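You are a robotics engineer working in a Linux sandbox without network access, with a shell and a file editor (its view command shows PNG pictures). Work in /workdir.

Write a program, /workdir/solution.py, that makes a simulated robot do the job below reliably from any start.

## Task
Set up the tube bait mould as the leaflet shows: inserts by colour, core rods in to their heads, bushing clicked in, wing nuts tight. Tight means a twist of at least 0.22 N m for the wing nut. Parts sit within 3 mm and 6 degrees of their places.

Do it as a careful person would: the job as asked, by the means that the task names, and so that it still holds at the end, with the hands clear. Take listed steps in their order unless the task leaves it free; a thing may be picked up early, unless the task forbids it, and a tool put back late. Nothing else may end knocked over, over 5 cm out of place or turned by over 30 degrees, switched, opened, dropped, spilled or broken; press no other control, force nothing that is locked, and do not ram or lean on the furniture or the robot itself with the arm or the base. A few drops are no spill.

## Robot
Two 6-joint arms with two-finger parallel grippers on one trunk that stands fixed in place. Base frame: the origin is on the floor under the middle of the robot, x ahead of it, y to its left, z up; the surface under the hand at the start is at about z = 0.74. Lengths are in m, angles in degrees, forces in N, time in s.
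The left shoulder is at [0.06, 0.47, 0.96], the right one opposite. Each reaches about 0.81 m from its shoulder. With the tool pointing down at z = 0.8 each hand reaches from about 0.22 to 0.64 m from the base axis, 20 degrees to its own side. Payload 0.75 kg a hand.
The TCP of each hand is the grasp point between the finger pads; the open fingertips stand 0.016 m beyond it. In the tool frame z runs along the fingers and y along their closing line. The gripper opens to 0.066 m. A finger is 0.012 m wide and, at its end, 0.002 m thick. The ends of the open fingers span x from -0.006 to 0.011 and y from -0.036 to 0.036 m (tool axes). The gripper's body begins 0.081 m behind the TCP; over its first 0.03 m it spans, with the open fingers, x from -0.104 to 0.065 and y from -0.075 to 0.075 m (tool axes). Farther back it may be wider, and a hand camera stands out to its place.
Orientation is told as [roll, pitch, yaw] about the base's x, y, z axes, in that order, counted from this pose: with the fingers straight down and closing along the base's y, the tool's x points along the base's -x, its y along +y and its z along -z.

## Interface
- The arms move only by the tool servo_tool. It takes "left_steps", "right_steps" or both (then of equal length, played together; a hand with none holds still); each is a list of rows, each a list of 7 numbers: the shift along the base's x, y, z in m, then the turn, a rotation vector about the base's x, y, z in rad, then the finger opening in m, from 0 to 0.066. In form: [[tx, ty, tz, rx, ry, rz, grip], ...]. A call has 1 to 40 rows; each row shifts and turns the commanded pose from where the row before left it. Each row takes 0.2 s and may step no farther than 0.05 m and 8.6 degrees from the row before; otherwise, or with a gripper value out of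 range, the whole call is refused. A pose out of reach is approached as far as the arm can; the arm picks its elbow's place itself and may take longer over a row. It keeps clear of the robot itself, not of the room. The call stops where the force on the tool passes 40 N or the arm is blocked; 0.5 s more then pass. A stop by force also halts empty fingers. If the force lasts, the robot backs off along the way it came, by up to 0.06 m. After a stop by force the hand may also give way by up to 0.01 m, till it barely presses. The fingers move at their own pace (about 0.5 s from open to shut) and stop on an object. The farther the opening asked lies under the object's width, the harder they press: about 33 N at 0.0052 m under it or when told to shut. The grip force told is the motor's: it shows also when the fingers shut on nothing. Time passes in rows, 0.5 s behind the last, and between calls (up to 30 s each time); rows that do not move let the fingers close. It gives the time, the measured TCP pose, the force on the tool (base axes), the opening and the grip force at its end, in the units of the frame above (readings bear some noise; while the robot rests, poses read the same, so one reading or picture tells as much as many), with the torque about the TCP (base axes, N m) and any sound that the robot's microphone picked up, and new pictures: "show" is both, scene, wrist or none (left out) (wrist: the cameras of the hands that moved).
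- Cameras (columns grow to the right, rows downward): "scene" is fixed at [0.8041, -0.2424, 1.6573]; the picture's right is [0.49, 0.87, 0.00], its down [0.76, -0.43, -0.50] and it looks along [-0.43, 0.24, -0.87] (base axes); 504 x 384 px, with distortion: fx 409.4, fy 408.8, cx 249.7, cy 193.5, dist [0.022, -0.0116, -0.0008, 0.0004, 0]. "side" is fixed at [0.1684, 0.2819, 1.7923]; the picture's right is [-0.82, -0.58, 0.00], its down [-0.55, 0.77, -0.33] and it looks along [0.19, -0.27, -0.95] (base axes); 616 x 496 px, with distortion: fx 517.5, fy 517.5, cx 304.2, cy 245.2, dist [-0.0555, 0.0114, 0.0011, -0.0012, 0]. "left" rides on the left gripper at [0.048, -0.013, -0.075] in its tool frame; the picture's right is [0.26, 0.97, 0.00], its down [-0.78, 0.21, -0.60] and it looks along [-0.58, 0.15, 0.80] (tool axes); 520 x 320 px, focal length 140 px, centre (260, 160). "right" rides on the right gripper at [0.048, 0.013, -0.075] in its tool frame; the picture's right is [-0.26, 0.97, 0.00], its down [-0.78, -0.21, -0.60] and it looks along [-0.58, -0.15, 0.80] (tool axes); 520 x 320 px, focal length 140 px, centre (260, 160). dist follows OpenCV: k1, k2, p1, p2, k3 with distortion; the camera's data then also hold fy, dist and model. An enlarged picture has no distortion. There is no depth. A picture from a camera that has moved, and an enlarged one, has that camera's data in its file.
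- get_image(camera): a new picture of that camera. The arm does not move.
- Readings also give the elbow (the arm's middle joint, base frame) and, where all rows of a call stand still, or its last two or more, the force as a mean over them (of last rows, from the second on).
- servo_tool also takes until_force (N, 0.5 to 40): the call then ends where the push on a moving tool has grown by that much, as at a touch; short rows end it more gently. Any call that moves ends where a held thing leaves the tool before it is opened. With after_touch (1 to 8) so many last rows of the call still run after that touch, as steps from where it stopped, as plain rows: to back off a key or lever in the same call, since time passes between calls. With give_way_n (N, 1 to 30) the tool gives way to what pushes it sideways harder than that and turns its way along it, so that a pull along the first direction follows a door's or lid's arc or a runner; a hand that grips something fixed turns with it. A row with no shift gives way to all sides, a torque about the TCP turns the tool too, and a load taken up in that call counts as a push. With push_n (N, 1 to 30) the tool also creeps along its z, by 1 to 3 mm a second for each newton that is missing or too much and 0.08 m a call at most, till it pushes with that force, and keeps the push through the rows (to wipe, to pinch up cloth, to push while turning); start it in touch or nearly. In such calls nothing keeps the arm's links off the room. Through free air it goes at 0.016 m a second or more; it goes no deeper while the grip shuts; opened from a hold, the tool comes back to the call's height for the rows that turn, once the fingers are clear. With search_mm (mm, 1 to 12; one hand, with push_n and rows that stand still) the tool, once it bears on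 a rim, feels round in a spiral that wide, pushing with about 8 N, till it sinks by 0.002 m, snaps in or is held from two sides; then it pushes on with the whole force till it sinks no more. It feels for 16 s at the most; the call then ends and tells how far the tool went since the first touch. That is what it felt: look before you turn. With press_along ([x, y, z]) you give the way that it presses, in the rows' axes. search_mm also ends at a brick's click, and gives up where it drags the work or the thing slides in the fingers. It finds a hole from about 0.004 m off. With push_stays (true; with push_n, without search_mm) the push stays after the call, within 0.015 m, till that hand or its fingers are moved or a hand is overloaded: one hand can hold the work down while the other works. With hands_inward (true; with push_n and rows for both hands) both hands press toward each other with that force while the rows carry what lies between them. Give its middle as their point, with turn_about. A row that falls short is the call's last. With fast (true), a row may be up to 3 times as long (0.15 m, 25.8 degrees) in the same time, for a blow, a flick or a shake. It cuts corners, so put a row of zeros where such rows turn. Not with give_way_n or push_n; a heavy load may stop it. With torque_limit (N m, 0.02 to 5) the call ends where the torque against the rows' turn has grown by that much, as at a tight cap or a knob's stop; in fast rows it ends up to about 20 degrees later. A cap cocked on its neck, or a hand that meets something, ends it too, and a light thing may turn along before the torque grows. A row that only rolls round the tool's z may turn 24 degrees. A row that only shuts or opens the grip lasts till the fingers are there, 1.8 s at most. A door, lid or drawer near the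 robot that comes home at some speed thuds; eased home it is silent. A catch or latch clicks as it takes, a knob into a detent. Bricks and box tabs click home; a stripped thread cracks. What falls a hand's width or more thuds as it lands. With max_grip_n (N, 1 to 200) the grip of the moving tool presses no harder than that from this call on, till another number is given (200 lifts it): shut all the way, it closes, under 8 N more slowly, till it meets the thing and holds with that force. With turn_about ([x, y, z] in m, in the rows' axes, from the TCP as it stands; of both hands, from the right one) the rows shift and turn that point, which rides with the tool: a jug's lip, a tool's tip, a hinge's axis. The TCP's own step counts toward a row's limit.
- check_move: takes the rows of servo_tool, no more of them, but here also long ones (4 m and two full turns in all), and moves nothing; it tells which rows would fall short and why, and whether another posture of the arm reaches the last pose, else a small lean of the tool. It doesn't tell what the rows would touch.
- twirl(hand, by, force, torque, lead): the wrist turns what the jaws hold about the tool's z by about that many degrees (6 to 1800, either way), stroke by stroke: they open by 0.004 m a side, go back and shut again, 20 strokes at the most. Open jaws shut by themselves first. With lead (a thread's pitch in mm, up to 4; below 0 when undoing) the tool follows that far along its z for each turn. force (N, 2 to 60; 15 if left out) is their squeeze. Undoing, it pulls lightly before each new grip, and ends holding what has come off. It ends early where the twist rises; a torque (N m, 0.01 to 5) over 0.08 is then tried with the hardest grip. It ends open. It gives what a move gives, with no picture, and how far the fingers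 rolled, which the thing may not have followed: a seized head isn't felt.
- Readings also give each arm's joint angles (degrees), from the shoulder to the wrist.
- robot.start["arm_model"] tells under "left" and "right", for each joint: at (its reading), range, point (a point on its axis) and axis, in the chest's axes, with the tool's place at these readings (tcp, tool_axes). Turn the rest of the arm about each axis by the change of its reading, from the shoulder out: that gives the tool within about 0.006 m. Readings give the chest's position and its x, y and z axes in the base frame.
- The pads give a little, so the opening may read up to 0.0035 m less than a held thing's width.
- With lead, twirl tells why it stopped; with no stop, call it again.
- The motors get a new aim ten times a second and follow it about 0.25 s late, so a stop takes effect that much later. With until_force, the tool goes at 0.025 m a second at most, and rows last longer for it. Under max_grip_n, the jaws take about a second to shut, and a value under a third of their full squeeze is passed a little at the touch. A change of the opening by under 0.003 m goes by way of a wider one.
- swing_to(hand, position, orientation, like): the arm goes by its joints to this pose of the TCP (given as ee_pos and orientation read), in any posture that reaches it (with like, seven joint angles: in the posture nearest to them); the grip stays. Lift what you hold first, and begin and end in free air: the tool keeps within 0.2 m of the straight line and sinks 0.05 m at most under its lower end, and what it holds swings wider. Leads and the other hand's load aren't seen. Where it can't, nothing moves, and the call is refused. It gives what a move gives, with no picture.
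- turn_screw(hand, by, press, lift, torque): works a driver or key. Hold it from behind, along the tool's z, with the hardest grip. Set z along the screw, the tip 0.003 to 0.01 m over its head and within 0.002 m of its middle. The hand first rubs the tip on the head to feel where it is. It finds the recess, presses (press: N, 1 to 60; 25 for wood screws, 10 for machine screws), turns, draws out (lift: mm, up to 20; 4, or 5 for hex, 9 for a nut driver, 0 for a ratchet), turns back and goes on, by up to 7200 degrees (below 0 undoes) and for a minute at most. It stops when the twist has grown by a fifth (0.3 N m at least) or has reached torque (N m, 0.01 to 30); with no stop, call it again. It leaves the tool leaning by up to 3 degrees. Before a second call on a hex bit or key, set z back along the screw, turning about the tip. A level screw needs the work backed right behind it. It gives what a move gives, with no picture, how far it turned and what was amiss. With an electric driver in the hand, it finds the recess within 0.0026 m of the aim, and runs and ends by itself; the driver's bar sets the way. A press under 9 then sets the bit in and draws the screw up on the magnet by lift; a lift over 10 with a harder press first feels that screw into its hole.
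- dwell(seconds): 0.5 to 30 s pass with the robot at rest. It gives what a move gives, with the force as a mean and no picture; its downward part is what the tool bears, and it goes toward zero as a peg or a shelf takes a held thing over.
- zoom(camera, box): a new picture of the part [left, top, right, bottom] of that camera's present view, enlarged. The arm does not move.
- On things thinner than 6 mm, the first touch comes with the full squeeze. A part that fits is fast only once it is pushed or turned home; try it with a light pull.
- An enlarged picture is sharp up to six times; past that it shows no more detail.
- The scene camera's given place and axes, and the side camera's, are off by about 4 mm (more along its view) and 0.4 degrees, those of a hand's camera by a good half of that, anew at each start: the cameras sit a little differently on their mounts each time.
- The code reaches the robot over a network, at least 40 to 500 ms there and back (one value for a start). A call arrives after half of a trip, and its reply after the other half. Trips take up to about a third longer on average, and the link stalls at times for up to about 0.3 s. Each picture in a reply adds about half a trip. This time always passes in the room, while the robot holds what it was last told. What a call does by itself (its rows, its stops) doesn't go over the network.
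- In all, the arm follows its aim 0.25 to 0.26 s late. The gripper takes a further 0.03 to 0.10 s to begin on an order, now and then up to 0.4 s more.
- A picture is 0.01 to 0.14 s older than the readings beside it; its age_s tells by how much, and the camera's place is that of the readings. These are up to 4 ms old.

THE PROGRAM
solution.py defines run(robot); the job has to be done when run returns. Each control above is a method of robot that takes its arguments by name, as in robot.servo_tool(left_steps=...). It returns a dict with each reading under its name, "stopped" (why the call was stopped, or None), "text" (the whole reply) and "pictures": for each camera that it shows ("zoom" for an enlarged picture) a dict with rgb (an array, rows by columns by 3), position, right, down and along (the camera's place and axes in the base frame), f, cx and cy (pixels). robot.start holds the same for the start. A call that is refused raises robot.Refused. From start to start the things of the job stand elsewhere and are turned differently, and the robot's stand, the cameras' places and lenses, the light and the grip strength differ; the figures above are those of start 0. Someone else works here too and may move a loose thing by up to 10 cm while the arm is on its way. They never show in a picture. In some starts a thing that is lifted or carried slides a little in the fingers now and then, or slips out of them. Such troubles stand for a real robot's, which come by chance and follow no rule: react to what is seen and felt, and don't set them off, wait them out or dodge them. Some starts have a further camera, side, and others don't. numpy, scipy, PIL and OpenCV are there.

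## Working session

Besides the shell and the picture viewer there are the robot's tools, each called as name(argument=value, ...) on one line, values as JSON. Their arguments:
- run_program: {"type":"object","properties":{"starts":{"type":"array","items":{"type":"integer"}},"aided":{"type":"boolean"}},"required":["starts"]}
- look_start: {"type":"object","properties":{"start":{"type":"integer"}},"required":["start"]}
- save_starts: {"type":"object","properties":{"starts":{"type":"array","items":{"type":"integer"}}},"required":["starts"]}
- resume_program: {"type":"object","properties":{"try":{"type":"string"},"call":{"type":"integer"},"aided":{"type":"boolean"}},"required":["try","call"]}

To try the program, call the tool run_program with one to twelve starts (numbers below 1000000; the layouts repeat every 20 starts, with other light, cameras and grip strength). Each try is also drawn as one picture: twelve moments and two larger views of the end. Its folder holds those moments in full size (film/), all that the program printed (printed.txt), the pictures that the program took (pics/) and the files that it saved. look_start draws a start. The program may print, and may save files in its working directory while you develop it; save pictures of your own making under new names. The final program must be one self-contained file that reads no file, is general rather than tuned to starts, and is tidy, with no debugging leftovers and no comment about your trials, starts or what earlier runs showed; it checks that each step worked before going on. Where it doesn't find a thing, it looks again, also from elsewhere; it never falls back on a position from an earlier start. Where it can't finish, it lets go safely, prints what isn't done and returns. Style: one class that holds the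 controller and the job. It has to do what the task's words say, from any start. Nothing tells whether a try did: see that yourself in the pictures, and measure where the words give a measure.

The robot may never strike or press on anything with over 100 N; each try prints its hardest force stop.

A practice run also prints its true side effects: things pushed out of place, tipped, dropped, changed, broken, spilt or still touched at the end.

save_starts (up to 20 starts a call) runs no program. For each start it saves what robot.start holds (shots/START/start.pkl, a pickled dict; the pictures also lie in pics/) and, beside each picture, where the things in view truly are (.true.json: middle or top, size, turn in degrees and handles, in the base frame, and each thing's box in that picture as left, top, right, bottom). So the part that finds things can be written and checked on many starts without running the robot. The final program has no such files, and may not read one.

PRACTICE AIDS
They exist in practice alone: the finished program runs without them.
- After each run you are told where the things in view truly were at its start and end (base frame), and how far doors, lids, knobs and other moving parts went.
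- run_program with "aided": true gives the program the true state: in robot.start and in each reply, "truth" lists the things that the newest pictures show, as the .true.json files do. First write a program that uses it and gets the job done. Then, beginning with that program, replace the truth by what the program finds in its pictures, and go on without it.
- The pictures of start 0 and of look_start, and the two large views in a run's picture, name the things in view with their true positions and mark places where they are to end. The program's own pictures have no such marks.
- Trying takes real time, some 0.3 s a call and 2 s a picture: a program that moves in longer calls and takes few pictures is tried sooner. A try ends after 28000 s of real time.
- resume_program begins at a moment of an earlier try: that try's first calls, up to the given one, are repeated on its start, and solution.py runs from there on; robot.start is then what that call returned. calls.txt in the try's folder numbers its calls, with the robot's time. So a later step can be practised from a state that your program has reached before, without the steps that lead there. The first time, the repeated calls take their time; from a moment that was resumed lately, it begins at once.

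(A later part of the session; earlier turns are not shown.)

View /workdir/v/a.png

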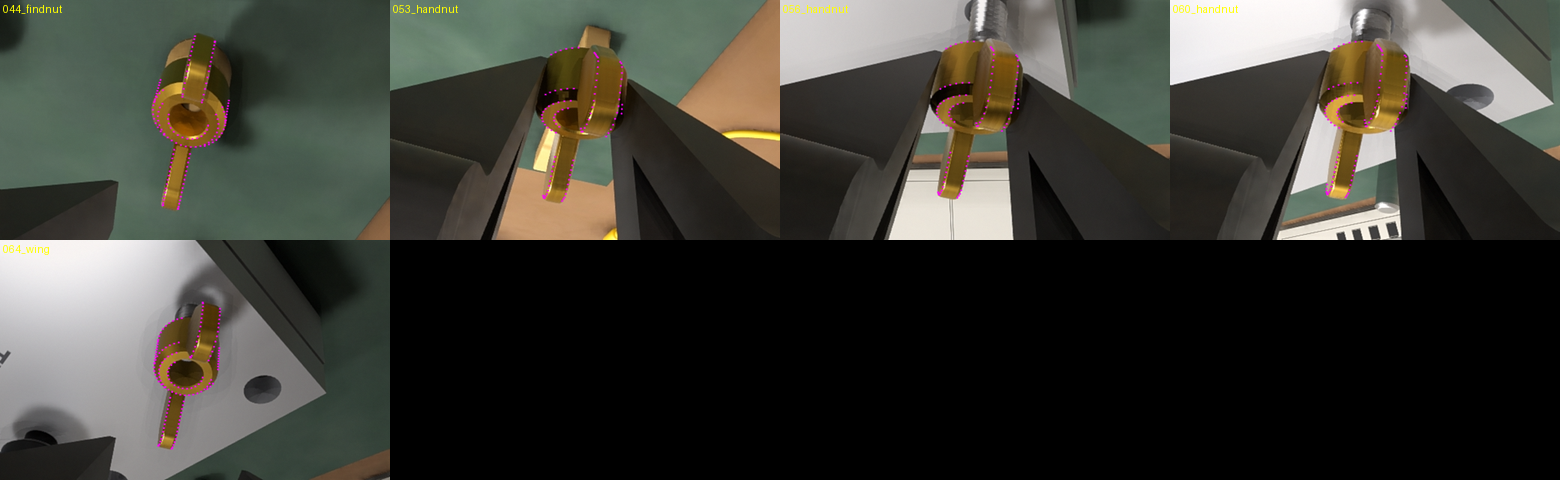

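```bash
cd /workdir; ls; ls dev src runs | head -100; wc -l src/*.py dev/*.py
```

```text
dev
pics
runs
shots
solution.py
src
start0
v
dev:
__pycache__
_built.py
an1.py
an2.py
an3.py
an4.py
an5.py
an6.py
an7.py
an8.py
core.py
ef.py
exp.py
fing.pkl
fit006.pkl
fit006b.pkl
geo.py
harness.py
lib.py
mv.py
refine.py
t1.py
t2.py
t3.py
t4.py
t5.py
t6.py
t7.py
t8.py
t9.py
vis.py
xlib.py

runs:
002_start0
003_start0
004_start0
005_start0
006_start0
006_start1
006_start3
007_start0
007_start1
008_start0
009_start0
010_start0
010_start1
011_start0
011_start1
012_start1
013_start1
013_start2
013_start5
014_start1
014_start21
015_start41
015_start61
016_start1
016_start21
017_start1
018_start1
019_start1
020_start1

src:
00_head.py
10_shapes.py
20_image.py
30_arm.py
40_motion.py
    98 src/00_head.py
   202 src/10_shapes.py
   153 src/20_image.py
    93 src/30_arm.py
   138 src/40_motion.py
   672 dev/_built.py
    17 dev/an1.py
    45 dev/an2.py
    31 dev/an3.py
    45 dev/an4.py
    24 dev/an5.py
     9 dev/an6.py
    28 dev/an7.py
    20 dev/an8.py
    29 dev/core.py
    81 dev/ef.py
    25 dev/exp.py
    22 dev/geo.py
    45 dev/harness.py
   108 dev/lib.py
    20 dev/mv.py
    63 dev/refine.py
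    13 dev/t1.py
    13 dev/t2.py
    21 dev/t3.py
    12 dev/t4.py
    12 dev/t5.py
    11 dev/t6.py
    20 dev/t7.py
    16 dev/t8.py
    16 dev/t9.py
    22 dev/vis.py
    97 dev/xlib.py
  2221 total
```

```bash
cd /workdir; cat src/00_head.py src/10_shapes.py
```

```text
"""Sets up the tube bait mould: pins, inserts, core rods, lid, bushing, washers, wing nuts.

Every thing is located by fitting its edge model to camera pictures. The same fits calibrate
the arms against the mould, and a grasp planner chooses hands, leans and regrasps.
"""
from types import SimpleNamespace as Record

import cv2
import numpy as np
from scipy.spatial import ConvexHull
from scipy.spatial.transform import Rotation

MM = 0.001
DEG = np.pi / 180
X, Y, Z = np.eye(3)
HANDS = ("left", "right")
JOINTS = [0, 1, 3, 4, 5, 6]
TOOL_DOWN = np.diag([-1.0, 1.0, -1.0])
FULL_OPEN = 0.066


# ---------------------------------------------------------------- rigid motions

def norm(v):
    return float(np.linalg.norm(v))


def unit(v):
    return v / (np.linalg.norm(v, axis=-1, keepdims=True) + 1e-12)


def turn(vector):
    return cv2.Rodrigues(np.asarray(vector, float))[0]


def about(axis, angles):
    """Rotation matrices about the x (0), y (1) or z (2) axis."""
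    i, j = (axis + 1) % 3, (axis + 2) % 3
    matrices = np.zeros(np.shape(angles) + (3, 3))
    matrices[..., axis, axis] = 1
    matrices[..., i, i] = matrices[..., j, j] = np.cos(angles)
    matrices[..., j, i], matrices[..., i, j] = np.sin(angles), -np.sin(angles)
    return matrices


def turn_vector(matrix):
    return Rotation.from_matrix(matrix).as_rotvec()


def frame(place=(0, 0, 0), axes=np.eye(3)):
    pose = np.zeros(np.broadcast_shapes(np.shape(place)[:-1], np.shape(axes)[:-2]) + (4, 4))
    pose[..., :3, :3], pose[..., :3, 3], pose[..., 3, 3] = axes, place, 1
    return pose


def inverse(pose):
    return np.linalg.inv(pose)


def carry(pose, points):
    return np.asarray(points) @ pose[:3, :3].T + pose[:3, 3]


def shifted(pose, shift):
    return frame(pose[..., :3, 3] + shift, pose[..., :3, :3])


def twisted(pose, twist, centre=None):
    """The pose shifted by twist[:3] and turned by twist[3:] about a centre (its own origin by default)."""
    centre = pose[:3, 3] if centre is None else centre
    spin = turn(twist[3:])
    return frame(centre + spin @ (pose[:3, 3] - centre) + twist[:3], spin @ pose[:3, :3])


def difference(target, pose):
    return np.r_[target[:3, 3] - pose[:3, 3], turn_vector(target[:3, :3] @ pose[:3, :3].T)]


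def swing(start, end):
    """The shortest rotation that takes one direction to another."""
    axis = np.cross(start, end)
    if norm(axis) < 1e-9:
        axis = np.cross(start, [0.36, 0.48, 0.8])
    return turn(unit(axis) * np.arctan2(norm(np.cross(start, end)), start @ end))


def angle(first, second):
    return float(np.arccos(np.clip(unit(first) @ unit(second), -1, 1)))


def heading(direction):
    return float(np.arctan2(direction[1], direction[0]))


def spread(*deviations):
    return np.diag(np.square(deviations))


# ---------------------------------------------------------------- shapes (given in mm, kept in m)

def line(start, end, step=1.0):
    """Edge samples: rows of a point and the edge's direction there."""
    start, end = np.array(start, float), np.array(end, float)
    count = max(1, int(norm(end - start) / step))
    points = start + np.outer((np.arange(count) + 0.5) / count, end - start)
    return np.hstack([points * MM, np.tile(unit(end - start), (count, 1))])


def chain(corners, step=1.0):
    return np.vstack([line(a, b, step) for a, b in zip(corners, corners[1:])])


def ring(centre, radius, step=1.5, u=X, v=Y):
    count = max(8, int(2 * np.pi * radius / step))
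    a = (np.arange(count) + 0.5)[:, None] * 2 * np.pi / count
    points = np.array(centre) + radius * (np.cos(a) * u + np.sin(a) * v)
    return np.hstack([points * MM, np.cos(a) * v - np.sin(a) * u])


def block(xs, ys, zs):
    return np.array([(x, y, z) for x in xs for y in ys for z in zs], float)


def block_edges(xs, ys, zs, step):
    return np.vstack([line((xs[0], y, z), (xs[1], y, z), step) for y in ys for z in zs]
                     + [line((x, ys[0], z), (x, ys[1], z), step) for x in xs for z in zs]
                     + [line((x, y, zs[0]), (x, y, zs[1]), step) for x in xs for y in ys])


def drum(profile, at=(0, 0)):
    """Corners of a convex turned body from (radius, height) pairs."""
    a = np.arange(12) * np.pi / 6
    return np.vstack([np.c_[at[0] + r * np.cos(a), at[1] + r * np.sin(a), np.full(12, z)] for r, z in profile])


def skin(corners, step):
    """Points all over the surface of a convex body."""
    points = []
    for a, b, c in corners[ConvexHull(corners).simplices]:
        count = int(max(norm(b - a), norm(c - a), norm(c - b)) / step * 2) + 1
        i, j = np.triu_indices(count + 1)
        points.append(a + np.outer(i / count, b - a) + np.outer(1 - j / count, c - a))
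    points = np.vstack(points)
    cells = np.unique(np.round(points / step), axis=0, return_index=True)[1]
    return np.vstack([corners, points[cells]])


def shape(bodies, edges=(), flanks=()):
    """A rigid model: convex bodies, fixed edges, and round flanks (x, y, radius, low, high) seen as outlines."""
    faces = [np.unique(ConvexHull(body * MM).equations.round(7), axis=0) for body in bodies]
    most = max(len(f) for f in faces)
    corners = np.vstack(bodies) * MM
    middle = (corners.min(0) + corners.max(0)) / 2
    return Record(planes=np.array([np.resize(f, (most, 4)) for f in faces]), corners=corners, middle=middle,
                  radius=np.linalg.norm(corners - middle, axis=1).max(), flanks=flanks,
                  edges=np.vstack(edges) if len(edges) else np.zeros((0, 6)), bodies=[body * MM for body in bodies])


def depth_outside(model, points):
    """How far each point (in the model's frame) lies outside of it; below zero inside."""
    return (points @ model.planes[..., :3].transpose(0, 2, 1) + model.planes[:, None, :, 3]).max(2).min(0)


def hidden(model, points, eye, margin, grazing=0.0):
    """Which points the model, grown by the margin, hides from the eye (all in the model's frame).

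    A point that is seen along a face, at an angle under grazing, counts as hidden too.
    """
    normals = model.planes[..., :3]
    near = points @ normals.transpose(0, 2, 1) + model.planes[:, None, :, 3] - margin
    slope = (normals @ eye + model.planes[..., 3] - margin - grazing * norm(eye - model.middle))[:, None] - near
    cut = -near / np.where(np.abs(slope) < 1e-9, 1e-9, slope)
    enter = np.where(slope <= -1e-9, cut, 0).max(2)
    leave = np.where(slope > -1e-9, cut, 1).min(2)
    return (np.maximum(enter, 0) < np.minimum(leave, 1)).any(0)


def seen_edges(model, eye):
    """The model's edge samples and outlines that it does not itself hide from the eye."""
    edges = [model.edges[~hidden(model, model.edges[:, :3], eye, -0.15 * MM, 10 * DEG)]]
    for x, y, radius, low, high in model.flanks:
        towards = eye[:2] / MM - (x, y)
        if norm(towards) > radius * 1.2:
            for side in (-1, 1):
                a = heading(towards) + side * np.arccos(radius / norm(towards))
                u, v = x + radius * np.cos(a), y + radius * np.sin(a)
                outline = line((u, v, low), (u, v, high), max(1.0, (high - low) / 30))
                edges.append(outline[~hidden(model, outline[:, :3], eye, -0.15 * MM)])
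    return np.vstack(edges)


POCKET_X, POCKET_DEPTH, POCKET_PITCH = -27.0, 10.0, 28.0
PIN_HOLES = ((-35.0, -85.0), (35.0, 85.0))
STUDS = ((0.0, -85.0), (0.0, 85.0))
SPRUE, KNOB = (34.0, 0.0), (-3.0, 0.0)
MOULD_HEIGHT, LID_HEIGHT, STUD_HEIGHT, MAT_HEIGHT = 26.0, 12.5, 25.0, 11.0


def mould_shape(closed=False):
    """The lower half, from the middle of its top face; closed leaves out what the lid will cover."""
    bodies = [block((-50, 50), (-100, 100), (-MOULD_HEIGHT, -POCKET_DEPTH)),
              block((-13.7, 50), (-100, 100), (-POCKET_DEPTH - 1, 0)),
              block((-50, -40.3), (-100, 100), (-POCKET_DEPTH - 1, 0))]
    walls = [(-100, -66.3), (66.3, 100)] + [(y - 3.7, y + 3.7) for y in (-42, -14, 14, 42)]
    bodies += [block((-41, -13), ys, (-POCKET_DEPTH - 1, 0)) for ys in walls]
    bodies += [drum([(4, 0), (4, STUD_HEIGHT - 2.5), (3, STUD_HEIGHT)], at) for at in STUDS]
    edges = [chain([(-50, -62, 0), (-50, -100, 0), (50, -100, 0), (50, 100, 0), (-50, 100, 0), (-50, 62, 0)], 3)]
    edges += [line((-50, y - 9, 0), (-50, y + 9, 0), 3) for y in (-42, -14, 14, 42)]
    edges += [line((x, y, -20), (x, y, 0), 3) for x in (-50, 50) for y in (-100, 100)]
    edges += [ring((-50, k * POCKET_PITCH, -17), 3.8, 2, Y, Z) for k in range(-2, 3)]
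    edges += [ring((*at, STUD_HEIGHT), 3) for at in STUDS]
    if not closed:
        edges += [ring((*at, 0), 6.1, 2) for at in PIN_HOLES] + [line((35.3, -58, 0), (35.3, 58, 0), 6)]
        for y in np.arange(-2, 3) * POCKET_PITCH:
            edges.append(ring((POCKET_X, y, -POCKET_DEPTH), 6.9, 2.5))
            for s in (-1, 1):
                edges += [chain([(-40.2, y + 5 * s, 0), (-40.2, y + 10.2 * s, 0), (-13.8, y + 10.2 * s, 0),
                                 (-13.8, y + 6 * s, 0)], 3.5),
                          line((-12, y + 5.2 * s, 0), (18, y + 5.2 * s, 0), 6),
                          line((-49, y + 3.7 * s, 0), (-41, y + 3.7 * s, 0), 3.9)]
    return shape(bodies, edges, [(*at, 4, 2, STUD_HEIGHT - 3) for at in STUDS])


def lid_shape():
    """From the middle of its underside."""
    top, knob = LID_HEIGHT, ((13.7, 23.2), (13.8, 38.8), (10.6, 41.6))
    edges = [block_edges((-50.1, 50.1), (-100.1, 100.1), (0, top), 3), ring((*SPRUE, top), 8.1)]
    edges += [ring((*at, top), 6.0) for at in PIN_HOLES] + [ring((*at, top), 4.5) for at in STUDS]
    edges += [ring((*KNOB, z), r, 2.5) for r, z in knob]
    bodies = [block((-50, 50), (-100, 100), (0, top)), drum([(7, top), (7, 24)], KNOB), drum(knob, KNOB)]
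    return shape(bodies, edges, [(*KNOB, 13.8, 24, 38)])


def pin_shape():
    profile = ((4.5, -15), (5.97, -13.4), (5.97, 13.4), (4.5, 15))
    return shape([drum(profile)], [ring((0, 0, z), r, 1.2) for r, z in profile], [(0, 0, 5.95, -13, 13)])


def insert_shape():
    """From its middle, the groove along x and open upwards."""
    bodies = [block((-12.8, 12.8), (-9.7, 9.7), (-7.7, -2.6))]
    groove = [(4 * np.cos(a), 1.5 - 4 * np.sin(a)) for a in np.linspace(0, np.pi, 7)]
    edges = []
    for s in (-1, 1):
        bodies.append(block((-12.8, 12.8), (4.9 * s, 9.8 * s), (-6, 7.5)))
        rail = [(-12.87, 4.9), (12.87, 4.9), (12.87, 9.86), (-12.87, 9.86), (-12.87, 4.9)]
        edges += [chain([(x, y * s, 7.55) for x, y in rail], 1.2),
                  chain([(12.87 * s, *corner) for corner in [(4, 6), *groove, (-4, 6)]], 1.2),
                  line((-12, 9.7 * s, -7.7), (12, 9.7 * s, -7.7), 1.2),
                  line((12.9 * s, -9, -7.7), (12.9 * s, 9, -7.7), 1.2)]
        edges += [line((x, 9.78 * s, -6.5), (x, 9.78 * s, 7), 1.2) for x in (-12.82, 12.82)]
    return shape(bodies, edges)


def rod_shape():
    """From the underside of its head, z towards the tip."""
    head = ((6.5, -18), (7.1, -17.4), (7.1, -0.3))
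    edges = [ring((0, 0, z), r) for r, z in (*head, (2.1, 67.6))]
    bodies = [drum(head), drum([(3.5, -0.3), (3.5, 63), (1.5, 69)])]
    return shape(bodies, edges, [(0, 0, 7.15, -17, -1), (0, 0, 3.55, 1, 63)])


def bushing_shape():
    """From the underside of its collar."""
    edges = [ring((0, 0, z), r) for r, z in ((12.3, 12), (7.6, 12), (12.5, 0), (7.4, -11))]
    bodies = [drum([(12.5, 0), (12.5, 11.5), (12, 12)]), drum([(7.4, -11), (8, -10), (8, 0)])]
    return shape(bodies, edges, [(0, 0, 12.5, 0, 11.5), (0, 0, 8, -10, 0)])


def washer_shape():
    edges = [ring((0, 0, z * side), r) for r, z in ((11.93, 2.1), (5.15, 2.5)) for side in (-1, 1)]
    return shape([drum([(11.4, -2.5), (11.9, -2.1), (11.9, 2.1), (11.4, 2.5)])], edges)


def nut_shape():
    """From the middle of its underside, the wings along x."""
    wing = [(8.1, 2.6), (13.5, 3.8), (20.3, 11.4), (20.6, 13.9), (19.9, 19.6), (17.4, 21.4), (13.8, 21.4), (7.5, 11.7)]
    hub = ((8.45, 0), (8.45, 9.25), (7, 10.9))
    bodies = [drum(hub)] + [np.array([(x * s, y, z) for x, z in wing for y in (-1.95, 1.95)]) for s in (-1, 1)]
    edges = [ring((0, 0, z), r, 1.2) for r, z in (*hub, (4.65, 10.9))]
    edges += [chain([(x * s, y, z) for x, z in wing]) for s in (-1, 1) for y in (-1.95, 1.95)]
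    return shape(bodies, edges, [(0, 0, 8.45, 0, 9.25)])


def finger_shape(side):
    """One finger in the tool's frame, its tip in the plane y = 0."""
    tip = ((-2, 8, 0, 16.5), (-2, 8, 1.7, 16.5))
    middle = ((-16, 17.5, 4.4, -30), (-14, 19, 22, -30))
    root = ((-18, 22, 5, -46), (-23, 33, 24, -42), (-22, 32, 27, -55), (-15, 25, 0, -80), (-15, 25, 28, -80))
    bodies = [np.array([(x, y * side, z) for *xs, y, z in rows for x in xs], float)
              for rows in (tip + middle, middle + root)]
    return shape(bodies)


def palm_shape():
    """The rest of the hand in the tool's frame: rail, cameras and wrist."""
    return shape([block((-25, 28), (-75, 75), (-115, -78)), block((36, 65), (-26, 26), (-104, -79)),
                  block((-104, -25), (-26, 26), (-140, -81)), block((-35, 35), (-35, 35), (-235, -110))])
```

```bash
cd /workdir; cat src/20_image.py src/30_arm.py
```

```text
# ---------------------------------------------------------------- edges in pictures

def make_shot(picture):
    axes = Rotation.from_matrix(np.array([picture[k] for k in ("right", "down", "along")]).T).as_matrix()
    rgb = np.ascontiguousarray(picture["rgb"])
    return Record(rgb=rgb, image=cv2.GaussianBlur(rgb.astype(np.float32), (0, 0), 0.7) + 30, f=picture["f"],
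                  centre=np.array([picture["cx"], picture["cy"]]), size=np.array(rgb.shape[1::-1]),
                  pose=frame(picture["position"], axes), covers=[], maps={})


def pixels(shot, points):
    local = carry(inverse(shot.pose), points)
    return local[..., :2] / np.maximum(local[..., 2:], 1e-3) * shot.f + shot.centre


def rays(shot, uv):
    flat = (np.asarray(uv, float) - shot.centre) / shot.f
    return unit(np.concatenate([flat, np.ones_like(flat[..., :1])], -1) @ shot.pose[:3, :3].T)


def sample(image, uv):
    grid = (uv - 0.5).astype(np.float32).reshape(len(uv), -1, 2)
    values = cv2.remap(image, grid, None, cv2.INTER_LINEAR, borderMode=cv2.BORDER_REPLICATE)
    return values.reshape(*uv.shape[:-1], -1)


def in_view(shot, points):
    """Which points are inside the picture and not behind one of the shot's covers."""
    uv, eye = pixels(shot, points), shot.pose[:3, 3]
    seen = (uv > 3).all(1) & (uv < shot.size - 3).all(1) & ((points - eye) @ shot.pose[:3, 2] > 0.02)
    for model, pose, margin in shot.covers:
        way, middle = points - eye, carry(pose, model.middle) - eye
        along = np.clip(way @ middle / (way * way).sum(1), 0, 1)
        near = seen & (np.linalg.norm(middle - along[:, None] * way, axis=1) < model.radius + margin)
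        if near.any():
            back = inverse(pose)
            seen[near] = ~hidden(model, carry(back, points[near]), carry(back, eye), margin)
    return seen


def visible_edges(shot, model, pose, covered=True):
    """The model's edge samples that the shot should show, in the model's frame."""
    edges = seen_edges(model, carry(inverse(pose), shot.pose[:3, 3]))
    return edges[in_view(shot, carry(pose, edges[:, :3]))] if covered else edges


def project_edges(shot, edges, pose):
    """Camera-frame points, pixels and picture normals of edge samples."""
    relative = inverse(shot.pose) @ pose
    points, directions = carry(relative, edges[:, :3]), edges[:, 3:] @ relative[:3, :3].T
    depth = np.maximum(points[:, 2:], 1e-3)
    along = unit(directions[:, :2] - points[:, :2] * directions[:, 2:] / depth)
    return points, points[:, :2] / depth * shot.f + shot.centre, np.c_[-along[:, 1], along[:, 0]]


def edge_candidates(shot, uv, normals, reach):
    """Offsets along each normal at which the picture has an edge, and how distinct each is (0 to 1)."""
    steps, sideways = np.arange(-reach - 2, reach + 3.0), normals[:, ::-1] * (1, -1)
    grid = (uv[:, None, None] + steps[None, :, None, None] * normals[:, None, None]
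            + np.array([-1.5, 0, 1.5])[None, None, :, None] * sideways[:, None, None])
    profile = sample(shot.image, grid).mean(2)
    slope = np.linalg.norm(profile[:, 2:] - profile[:, :-2], axis=2) / 2
    before, here, after = slope[:, :-2], slope[:, 1:-1], slope[:, 2:]
    contrast = np.where((here >= before) & (here > after), here, 0) / profile[:, 2:-2].mean(2)
    fraction = np.clip(0.5 * (before - after) / np.minimum(before - 2 * here + after, -1e-9), -0.5, 0.5)
    rows, best = np.arange(len(uv))[:, None], np.argsort(-contrast, 1)[:, :4]
    contrast = contrast[rows, best] ** 2
    return steps[2:-2][best] + fraction[rows, best], contrast / (contrast + 0.04 ** 2)


def edge_maps(shot, slack):
    """For eight directions, how near each pixel is to an edge of that direction."""
    if slack not in shot.maps:
        logarithm = np.log(shot.image)
        gx, gy = (cv2.Sobel(logarithm, -1, *order, scale=1 / 8) for order in ((1, 0), (0, 1)))
        xx, yy, xy = (gx * gx).sum(2), (gy * gy).sum(2), (gx * gy).sum(2)
        strength, direction = (xx + yy) / (xx + yy + 0.05 ** 2), 0.5 * np.arctan2(2 * xy, xx - yy)
        disc = cv2.getStructuringElement(cv2.MORPH_ELLIPSE, (2 * slack + 1,) * 2)
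        layers = [(strength * np.exp(-8 * np.sin(direction - k * np.pi / 8) ** 2)).astype(np.float32)
                  for k in range(8)]
        shot.maps[slack] = np.array([cv2.GaussianBlur(cv2.dilate(m, disc), (0, 0), slack * 0.7) for m in layers])
    return shot.maps[slack]


def slide_match(shot, model, pose, span, slack):
    """Slides the model's picture by up to span pixels; gives the best score and the pixel shift."""
    edges = visible_edges(shot, model, pose)
    if len(edges) < 12:
        return 0.0, np.zeros(2)
    _, uv, normals = project_edges(shot, edges[::len(edges) // 250 + 1], pose)
    layer = np.round(np.arctan2(normals[:, 1], normals[:, 0]) / np.pi * 8).astype(int) % 8
    shifts = np.arange(-(span // slack), span // slack + 1) * slack
    u, v = (np.clip(uv[:, k, None] + shifts, 0, shot.size[k] - 1).astype(int) for k in (0, 1))
    scores = edge_maps(shot, slack)[layer[:, None, None], v[:, :, None], u[:, None, :]].mean(0)
    row, column = np.unravel_index(scores.argmax(), scores.shape)
    return float(scores[row, column]), np.array([shifts[column], shifts[row]], float)


def fit(shots, model, prior, covariance, start=None, centre=None, widths=(4, 3, 2, 1.4, 1, 0.7, 0.7)):
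    """Fits the model's pose to the edges in the shots, held to a prior pose with that covariance of its twist.

    The score is the share of the model's visible edges that were found.
    """
    centre = prior[:3, 3] if centre is None else centre
    stiffness = np.linalg.inv(covariance + 1e-12 * np.eye(6))
    twist = np.zeros(6)
    if start is not None:
        twist[3:] = turn_vector(start[:3, :3] @ prior[:3, :3].T)
        twist[:3] = start[:3, 3] - twisted(prior, twist, centre)[:3, 3]
    result = Record(pose=prior, twist=np.zeros(6), score=0.0, count=0, information=np.zeros((6, 6)))
    edges = None
    for stage, width in enumerate(widths):
        pose, rows = twisted(prior, twist, centre), []
        if stage % 3 == 0:
            edges = [visible_edges(shot, model, pose) for shot in shots]
        for shot, seen in zip(shots, edges):
            if len(seen):
                points, uv, normals = project_edges(shot, seen, pose)
                pull = np.c_[normals, -(normals * points[:, :2]).sum(1) / points[:, 2]] * shot.f / points[:, 2:]
                pull = pull @ shot.pose[:3, :3].T
                lever = np.cross(carry(pose, seen[:, :3]) - centre - twist[:3], pull)
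                noise = np.hypot(0.9, 0.35 * MM * shot.f / points[:, 2])
                rows.append((np.hstack([pull, lever]), noise, *edge_candidates(shot, uv, normals, int(2.5 * width + 2))))
        if sum(len(row[0]) for row in rows) < 12:
            return result
        jacobian, noise, offsets, weights = (np.concatenate(column) for column in zip(*rows))
        step = np.zeros(6)
        for _ in range(4):
            share = weights * np.exp(-0.5 * ((offsets - (jacobian @ step)[:, None]) / width) ** 2)
            share /= share.sum(1)[:, None] + 0.15
            weight = 1 / (noise ** 2 + width ** 2)
            information = jacobian.T @ (jacobian * (share.sum(1) * weight)[:, None])
            step = np.linalg.solve(information + stiffness,
                                   jacobian.T @ ((share * offsets).sum(1) * weight) - stiffness @ twist)
        twist = np.r_[twist[:3] + step[:3], turn_vector(turn(step[3:]) @ turn(twist[3:]))]
    return Record(pose=twisted(prior, twist, centre), twist=twist, score=float(share.sum(1).mean()),
                  count=len(share), information=information)


def match(shots, model, prior, covariance, centre=None):
    """A fit that first slides the model's picture as far as the covariance allows, if that is far."""
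    shot, middle = shots[0], carry(prior, model.middle) if centre is None else centre
    scale = shot.f / norm(middle - shot.pose[:3, 3])
    span = 3 * scale * np.sqrt(covariance[0, 0] + covariance[1, 1])
    if span < 12:
        return fit(shots, model, prior, covariance, centre=centre)
    shift = slide_match(shot, model, prior, int(min(span, 120)), 3 if span < 60 else 5)[1]
    uv = pixels(shot, middle)
    start = frame(shot.pose[:3, 3], swing(rays(shot, uv), rays(shot, uv + shift))) @ shifted(prior, -shot.pose[:3, 3])
    start = shifted(prior, carry(start @ inverse(prior), middle) - middle)
    return fit(shots, model, prior, covariance, start, centre, (9, 7, 5, 4, 3, 2, 1.4, 1, 0.7, 0.7))


# ---------------------------------------------------------------- arms

JOINT_AXES = (2, 1, 1, 2, 1, 2)
JOINT_LOW = np.array([-110, -70, 32, -150, 13, -168]) * DEG
JOINT_HIGH = np.array([110, 66, 165, 150, 120, 168]) * DEG
DEAD_BAND = np.array([0.12, 0.82, 0.35, 0.15, 0.2, 0.15]) * DEG
TREMOR = np.array([0.08, 0.14, 0.15, 0.17, 0.2, 0.2]) * DEG


def read_tool(reply, hand):
    axes = Rotation.from_euler("xyz", reply[f"{hand}_orientation"], degrees=True).as_matrix()
    return frame(reply[f"{hand}_ee_pos"], axes @ TOOL_DOWN)


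def make_arm(start, hand):
    """An arm as a chain that stands upright when all its joints are at zero."""
    model = start["arm_model"][hand]
    points, axes = np.array(model["point"]), np.array(model["axis"])
    shoulder, elbow, wrist = points[[1, 3, 5]]
    upper = turn(-axes[0] * model["at"][0] * DEG) @ turn(-axes[1] * model["at"][1] * DEG) @ (elbow - shoulder)
    links = np.array([0 * Z, upper * (1, 0, 1), norm(wrist - elbow) * Z, 0 * Z, 0 * Z, norm(model["tcp"] - wrist) * Z])
    view = make_shot(start["pictures"][hand])
    arm = Record(name=hand, shoulder=shoulder + start["chest position"], links=links, view=view,
                 camera=inverse(read_tool(start, hand)) @ view.pose, grip=FULL_OPEN, width=FULL_OPEN, load=None,
                 weight=0.0, slot=slice(15 * HANDS.index(hand), 15 * HANDS.index(hand) + 15), direction=np.zeros(6))
    arm.q = solve(arm, read_tool(start, hand))
    arm.aim = arm.q
    arm.lead = np.c_[np.zeros(6), DEAD_BAND, np.array([0, -1.6, -1.2, 0, 0, 0]) * DEG, np.full(6, -0.3 * DEG)]
    arm.lead_doubt = np.array([spread(0.3 * DEG, 0.3 * band, DEG, 0.3 * DEG) for band in DEAD_BAND])
    return arm


def forward(arm, q):
    """The tool's pose, and each joint's place and axis, for one or many sets of joint angles."""
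    axes, place, places, directions = np.eye(3), np.broadcast_to(arm.shoulder, q[..., :3].shape), [], []
    for k, axis in enumerate(JOINT_AXES):
        axes = axes @ about(axis, q[..., k])
        places.append(place)
        directions.append(axes[..., axis])
        place = place + axes @ arm.links[k]
    return frame(place, axes), np.stack(places, -2), np.stack(directions, -2)


def solve(arm, poses):
    """Joint angles with the elbow up; out of reach the elbow comes out straight."""
    x, y, z = np.moveaxis(poses[..., :3, 3] - arm.links[5, 2] * poses[..., :3, 2] - arm.shoulder, -1, 0)
    upper, fore, crank = norm(arm.links[1]), norm(arm.links[2]), np.arctan2(arm.links[1, 0], arm.links[1, 2])
    bend = np.arccos(np.clip((x * x + y * y + z * z - upper ** 2 - fore ** 2) / (2 * upper * fore), -1, 1))
    slope = np.arctan2(np.hypot(x, y), z) - np.arctan2(fore * np.sin(bend), upper + fore * np.cos(bend))
    waist = np.arctan2(y, x)
    rest = about(1, -slope - bend) @ about(2, -waist) @ poses[..., :3, :3]
    return np.stack([waist, slope - crank, bend + crank, np.arctan2(rest[..., 1, 2], rest[..., 0, 2]),
                     np.arccos(np.clip(rest[..., 2, 2], -1, 1)), np.arctan2(rest[..., 2, 1], -rest[..., 2, 0])], -1)


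def strain(q):
    """How awkward postures are: it grows near the joints' limits and is infinite past them."""
    room = np.minimum(q - JOINT_LOW, JOINT_HIGH - q) / (np.array([20, 10, 30, 70, 25, 25]) * DEG)
    return np.where((room < 0).any(-1), np.inf, (np.clip(1 - room, 0, 1) ** 2).sum(-1))


def lead_terms(arm, q, direction):
    """What the motors' aim must lead each joint by: a constant, its friction, the arm's weight and the load's."""
    tool, places, axes = forward(arm, q)
    weight = (tool[:3, 3] + places[5]) / 2
    return np.c_[np.ones(6), direction, np.cross(axes, weight - places) @ -Z,
                 np.cross(axes, tool[:3, 3] - places) @ -Z * arm.weight]


def learn_lead(arm, moved):
    """A Kalman step for each joint that has just slid freely, or that stuck although it should have."""
    terms = lead_terms(arm, arm.q, arm.direction)
    surprise = arm.aim - arm.q - (arm.lead * terms).sum(1)
    telling = (np.abs(arm.direction) == 1) & ((moved * arm.direction > 0.1 * DEG) | (surprise * arm.direction > 0))
    arm.lead_doubt[:, 0, 0] += (0.25 * TREMOR) ** 2 + (0.003 * np.minimum(np.abs(moved).max(), 1)) ** 2
    shared = np.einsum("jab,jb->ja", arm.lead_doubt, terms)
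    gain = shared * (telling / ((shared * terms).sum(1) + TREMOR ** 2))[:, None]
    arm.lead += gain * surprise[:, None]
    arm.lead_doubt -= gain[:, :, None] * shared[:, None]


def tool_axes(yaw, lean=0.0):
    """Fingers down, turned by yaw, their tips leaning away from the hand's camera."""
    return about(2, yaw) @ TOOL_DOWN @ about(1, -np.asarray(lean))


def blend(start, end, step=0.012, turn_step=4 * DEG):
    """Poses along the straight way from one pose to another, slowing towards the end."""
    twist = difference(end, start)
    count = int(1.5 * max(norm(twist[:3]) / step, norm(twist[3:]) / turn_step)) + 1
    return np.array([twisted(start, twist * share) for share in np.sin(np.arange(1, count + 1) / count * np.pi / 2)])
```

```bash
cd /workdir; cat src/40_motion.py dev/core.py dev/harness.py
```

```text
class MouldSetter:
    """The controller of both arms, and the job."""

    def __init__(self, robot):
        self.robot, self.reply = robot, robot.start
        self.arms = [make_arm(robot.start, hand) for hand in HANDS]
        self.errors = np.zeros(34)
        arm_doubt = [DEG, DEG, DEG, 3 * DEG, 3 * DEG, 3 * DEG, *[2.5 * MM] * 3, *[0.25 * DEG] * 3, *[3 * MM] * 3]
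        self.doubt = spread(*arm_doubt, *arm_doubt, 10 * MM, 10 * MM, 3 * MM, 2 * DEG)
        self.finger_shapes, self.palm = [finger_shape(side) for side in (-1, 1)], palm_shape()
        self.mould, self.things = None, []

    # ------------------------------------------------------------ where the hands truly are

    def tool(self, arm, q=None):
        errors = self.errors[arm.slot]
        return shifted(forward(arm, (arm.q if q is None else q) + errors[:6])[0], errors[12:])

    def joints(self, arm, poses):
        errors = self.errors[arm.slot]
        return solve(arm, shifted(poses, -errors[12:])) - errors[:6]

    def mount(self, arm):
        return twisted(arm.camera, self.errors[arm.slot][6:12])

    def hand_parts(self, width):
        fingers = [(model, frame(side * width / 2 * Y)) for side, model in zip((-1, 1), self.finger_shapes)]
        return fingers + [(self.palm, frame())]

    # ------------------------------------------------------------ moving

    def take(self, reply):
        self.reply = reply
        for arm in self.arms:
            arm.q, arm.width = solve(arm, read_tool(reply, arm.name)), reply[f"{arm.name}_width"]
        return reply

    def drive(self, arm, path, free=True, **options):
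        """Follows joint angles row by row, with the aim leading by friction and sag. Gives why it stopped."""
        start = before = arm.q
        aims = [arm.aim]
        for q in path:
            arm.direction = np.clip(arm.direction + (q - before) / (0.04 * DEG), -1, 1)
            aims.append(q + (arm.lead * lead_terms(arm, q, arm.direction)).sum(1))
            before = q
        poses = forward(arm, np.array(aims))[0]
        rows = []
        for last, pose in zip(poses, poses[1:]):
            step = difference(pose, last)
            count = int(max(norm(step[:3]) / 0.049, norm(step[3:]) / (8.5 * DEG))) + 1
            rows += [[*map(float, step / count), float(arm.grip)]] * count
        arm.aim = aims[-1]
        for first in range(0, len(rows), 40):
            self.take(self.robot.servo_tool(**{f"{arm.name}_steps": rows[first:first + 40]}, **options))
            if self.reply["stopped"] or "out of reach" in self.reply["text"]:
                self.lose_aim(arm)
                return self.reply["stopped"] or "out of reach"
        if free:
            learn_lead(arm, arm.q - start)
        return None

    def lose_aim(self, arm):
        """After a stop the commanded pose starts anew from about where the arm is."""
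        arm.direction = np.zeros(6)
        arm.aim = arm.q + (arm.lead * lead_terms(arm, arm.q, arm.direction)).sum(1)
        arm.lead_doubt[:, 0, 0] += (2 * DEAD_BAND) ** 2

    def renew_aim(self, arm):
        """In free air: gives the commanded pose a known value again."""
        arm.aim = arm.q + (arm.lead * lead_terms(arm, arm.q, 0 * arm.direction)).sum(1)
        pose = forward(arm, arm.aim)[0]
        angles = Rotation.from_matrix(pose[:3, :3] @ TOOL_DOWN).as_euler("xyz", degrees=True)
        self.take(self.robot.swing_to(hand=arm.name, position=pose[:3, 3].tolist(), orientation=angles.tolist()))
        arm.direction = np.zeros(6)

    def glide(self, arm, pose, step=0.012, **options):
        return self.drive(arm, self.joints(arm, blend(self.tool(arm), pose, step)), **options)

    def set_grip(self, arm, width, **options):
        """Moves the fingers, with each joint's aim in the middle of its friction so that the arm stays put."""
        before, arm.direction = arm.aim, np.zeros(6)
        arm.aim = arm.q + (arm.lead * lead_terms(arm, arm.q, arm.direction)).sum(1)
        step = difference(forward(arm, arm.aim)[0], forward(arm, before)[0])
        rows = [[*map(float, step), arm.grip], [0.0] * 6 + [float(np.clip(width, 0, FULL_OPEN))]]
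        arm.grip = rows[-1][-1]
        self.take(self.robot.servo_tool(**{f"{arm.name}_steps": rows}, **options))

    def joint_way(self, arm, start, end):
        poses = self.tool(arm, start + np.linspace(0, 1, 11)[:, None] * (end - start))
        steps = np.abs([difference(b, a) for a, b in zip(poses, poses[1:])]).sum(0)
        count = int(1.5 * max(norm(steps[:3]) / 0.04, norm(steps[3:]) / (8 * DEG))) + 2
        return start + (1 - np.cos(np.arange(1, count + 1) / count * np.pi))[:, None] / 2 * (end - start)

    # ------------------------------------------------------------ looking

    def look(self, arm, points, margin=0.004):
        """An enlarged picture of these points from the hand's camera, with what hides its view."""
        arm.view.pose = self.tool(arm) @ self.mount(arm)
        size, rim = arm.view.size, margin * arm.view.f / norm(np.mean(points, 0) - arm.view.pose[:3, 3])
        uv = np.clip(pixels(arm.view, points), 0, size)
        half = size / 2 * np.clip(((np.ptp(uv, axis=0) + 2 * rim) / size).max(), 1 / 6, 1)
        middle = np.clip((uv.min(0) + uv.max(0)) / 2, half, size - half)
        box = [int(round(v)) for v in (*(middle - half), *(middle + half))]
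        shot = make_shot(self.robot.zoom(camera=arm.name, box=box)["pictures"]["zoom"])
        arm.q = solve(arm, shot.pose @ inverse(arm.camera))
        return self.pose_shot(arm, shot)

    def pose_shot(self, arm, shot):
        tool = self.tool(arm)
        shot.pose = tool @ self.mount(arm)
        shot.covers = [(model, tool @ pose, 0.7 * MM) for model, pose in self.hand_parts(arm.width)[:2]]
        return shot

    def calibrate(self, arm, shot, centre):
        """Fits the mould in a hand camera's shot and corrects the arm's errors by it (a Kalman step).

        Gives the mould's pose as this shot shows it, or None where it does not show it.
        """
        mould, (_, places, axes) = self.mould, forward(arm, arm.q + self.errors[arm.slot][:6])
        tool = self.tool(arm)[:3, :3].T
        effects = np.zeros((34, 6))
        effects[arm.slot] = -np.block([[np.cross(axes, centre - places), axes], [tool, 0 * tool],
                                       [np.cross(tool, centre - shot.pose[:3, 3]), tool], [np.eye(3), 0 * tool]])
        effects[30:] = np.vstack([np.eye(6)[:3], np.r_[np.cross(Z, centre - mould.pose[:3, 3]), Z]])
        covariance = effects.T @ self.doubt @ effects
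        covariance += 0.01 * np.diag(np.diag(covariance)) + spread(*[0.4 * MM] * 3, *[0.12 * DEG] * 3)
        found = match([shot], mould.shape, mould.pose, covariance, centre)
        stiffness = np.linalg.inv(covariance)
        if found.score < 0.4 or found.count < 60 or found.twist @ stiffness @ found.twist > 60:
            return None
        seen = inverse(shot.pose) @ found.pose
        gain = self.doubt @ effects @ stiffness
        change = gain @ found.twist
        self.errors += change
        self.doubt -= gain @ (covariance - np.linalg.inv(stiffness + found.information)) @ gain.T
        mould.pose = twisted(mould.pose, np.r_[change[30:33], 0, 0, change[33]])
        return self.pose_shot(arm, shot).pose @ seen

"""Loads the pieces of the program for development."""
import glob,pickle,sys,os,time,traceback
SRC=os.environ.get('SRC','/workdir/src')
_src=''.join(open(f).read() for f in sorted(glob.glob(SRC+'/*.py')))
open('/workdir/dev/_built.py','w').write(_src) if os.getcwd().startswith('/workdir/dev') else None
import linecache
linecache.cache['built']=(len(_src),None,_src.splitlines(True),'built')
exec(compile(_src,'built','exec'))
from PIL import Image
np.set_printoptions(precision=4,suppress=True,linewidth=200)
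def overlay(shot,items,crop=None,k=2,size=None,dot=14):
    im=cv2.resize(shot.rgb,None,fx=k,fy=k,interpolation=cv2.INTER_CUBIC)
    allp=[]
    for model,pose in items:
        e=visible_edges(shot,model,pose)
        if len(e)==0: continue
        uv=pixels(shot,carry(pose,e[:,:3])); allp.append(uv)
        for p in uv: cv2.circle(im,(int(p[0]*k*16-8),int(p[1]*k*16-8)),dot,(255,0,255),-1,cv2.LINE_AA,4)
    if crop and allp:
        uv=np.vstack(allp)*k; c=(uv.min(0)+uv.max(0))/2; r=np.ptp(uv,axis=0).max()*.6+8
        im=cv2.resize(cv2.getRectSubPix(im,(int(2*r),int(2*r)),tuple(map(float,c))),(crop,crop),interpolation=cv2.INTER_AREA)
    return im
def grid(ims,cols,f='/workdir/v/a.png'):
    h=max(i.shape[0] for i in ims);w=max(i.shape[1] for i in ims)
    W=np.zeros((h*((len(ims)+cols-1)//cols),w*cols,3),np.uint8)
    for k,i in enumerate(ims): W[k//cols*h:k//cols*h+i.shape[0],k%cols*w:k%cols*w+i.shape[1]]=i
    Image.fromarray(W).save(f)
def mm(v): return np.round(np.asarray(v)*1000,1)
def tw(t): return f'{mm(t[:3])}mm {np.round(t[3:]/DEG,2)}deg'
"""Development wrapper: logs every call, keeps checkpoints, replays logs offline."""
from core import *
import json
class Proxy:
    def __init__(s,robot,n0=0):
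        s.robot=robot; s.start=robot.start; s.Refused=getattr(robot,'Refused',RuntimeError); s.n=n0
        s.f=open('calls.pkl','wb'); pickle.dump(('start',{},robot.start),s.f); s.out=open('log.txt','w'); s.last=robot.start
    def p(s,*a): print(f'[{s.n}]',*a,file=s.out,flush=True)
    def __getattr__(s,name):
        def f(**kw):
            r=getattr(s.robot,name)(**kw); s.n+=1
            pickle.dump((name,kw,r,s.n),s.f); s.f.flush()
            if 'left_ee_pos' in r: s.last=r
            t=[l for l in r['text'].split('\n') if l and not l.startswith(('clock','left_','right_','chest','left joints','right joints'))]
            if name!='zoom' and (r['stopped'] or t): s.p('   ',name,'stopped:',r['stopped'],'|',' / '.join(t)[:400])
            return r
        return f
def true_things(start):
    out={}
    for f in glob.glob(f'/workdir/shots/{start%20}/pics/*.true.json'):
        for t in json.load(open(f))['things']: out[(t['name'],tuple(t['centre']))]=t
    return list(out.values())
def start_number(): return int(os.getcwd().rsplit('start',1)[1].split('_')[0])
def true_mould(start):
    rods=sorted(t['centre'] for t in true_things(start) if t['name']=='core rod')
    w=sorted(t['centre'] for t in true_things(start) if 'washer' in t['name'])
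    return frame([w[0][0]+.075,min(a[1] for a in w)-.225,.777])
def load_calls(d):
    f=open(d+'/calls.pkl','rb'); L=[]
    while True:
        try: L.append(pickle.load(f))
        except EOFError: return L
def load_shot(d,n,L=None):
    L=L or load_calls(d); c=L[n]; cam,p=list(c[2]['pictures'].items())[0]
    if 'rgb' not in p: p=dict(p,rgb=np.array(Image.open(sorted(glob.glob(d+'/pics/*zoom.png'))[sum(x[0]=='zoom' for x in L[:n])]).convert('RGB')))
    return make_shot(p),c[1].get('camera',cam)
def rectify(shot,origin,u,v,ur,vr,res=0.0001,grid_mm=5,gain=1):
    us=np.arange(*ur,res*1000); vs=np.arange(*vr,res*1000)
    P=origin+(us[None,:,None]*u+vs[:,None,None]*v)*MM
    im=np.clip(sample(shot.rgb,pixels(shot,P)).astype(float)*gain,0,255).astype(np.uint8).copy()
    for a in np.arange(np.ceil(ur[0]/grid_mm)*grid_mm,ur[1],grid_mm):
        k=int(round((a-ur[0])/res/1000)); im[::5,min(k,im.shape[1]-1)]=(255,255,0); cv2.putText(im,'%d'%a,(k,10),0,.35,(255,255,0))
    for a in np.arange(np.ceil(vr[0]/grid_mm)*grid_mm,vr[1],grid_mm):
        k=int(round((a-vr[0])/res/1000)); im[min(k,im.shape[0]-1),::5]=(255,255,0); cv2.putText(im,'%d'%a,(0,k),0,.35,(255,255,0))
    return im
```

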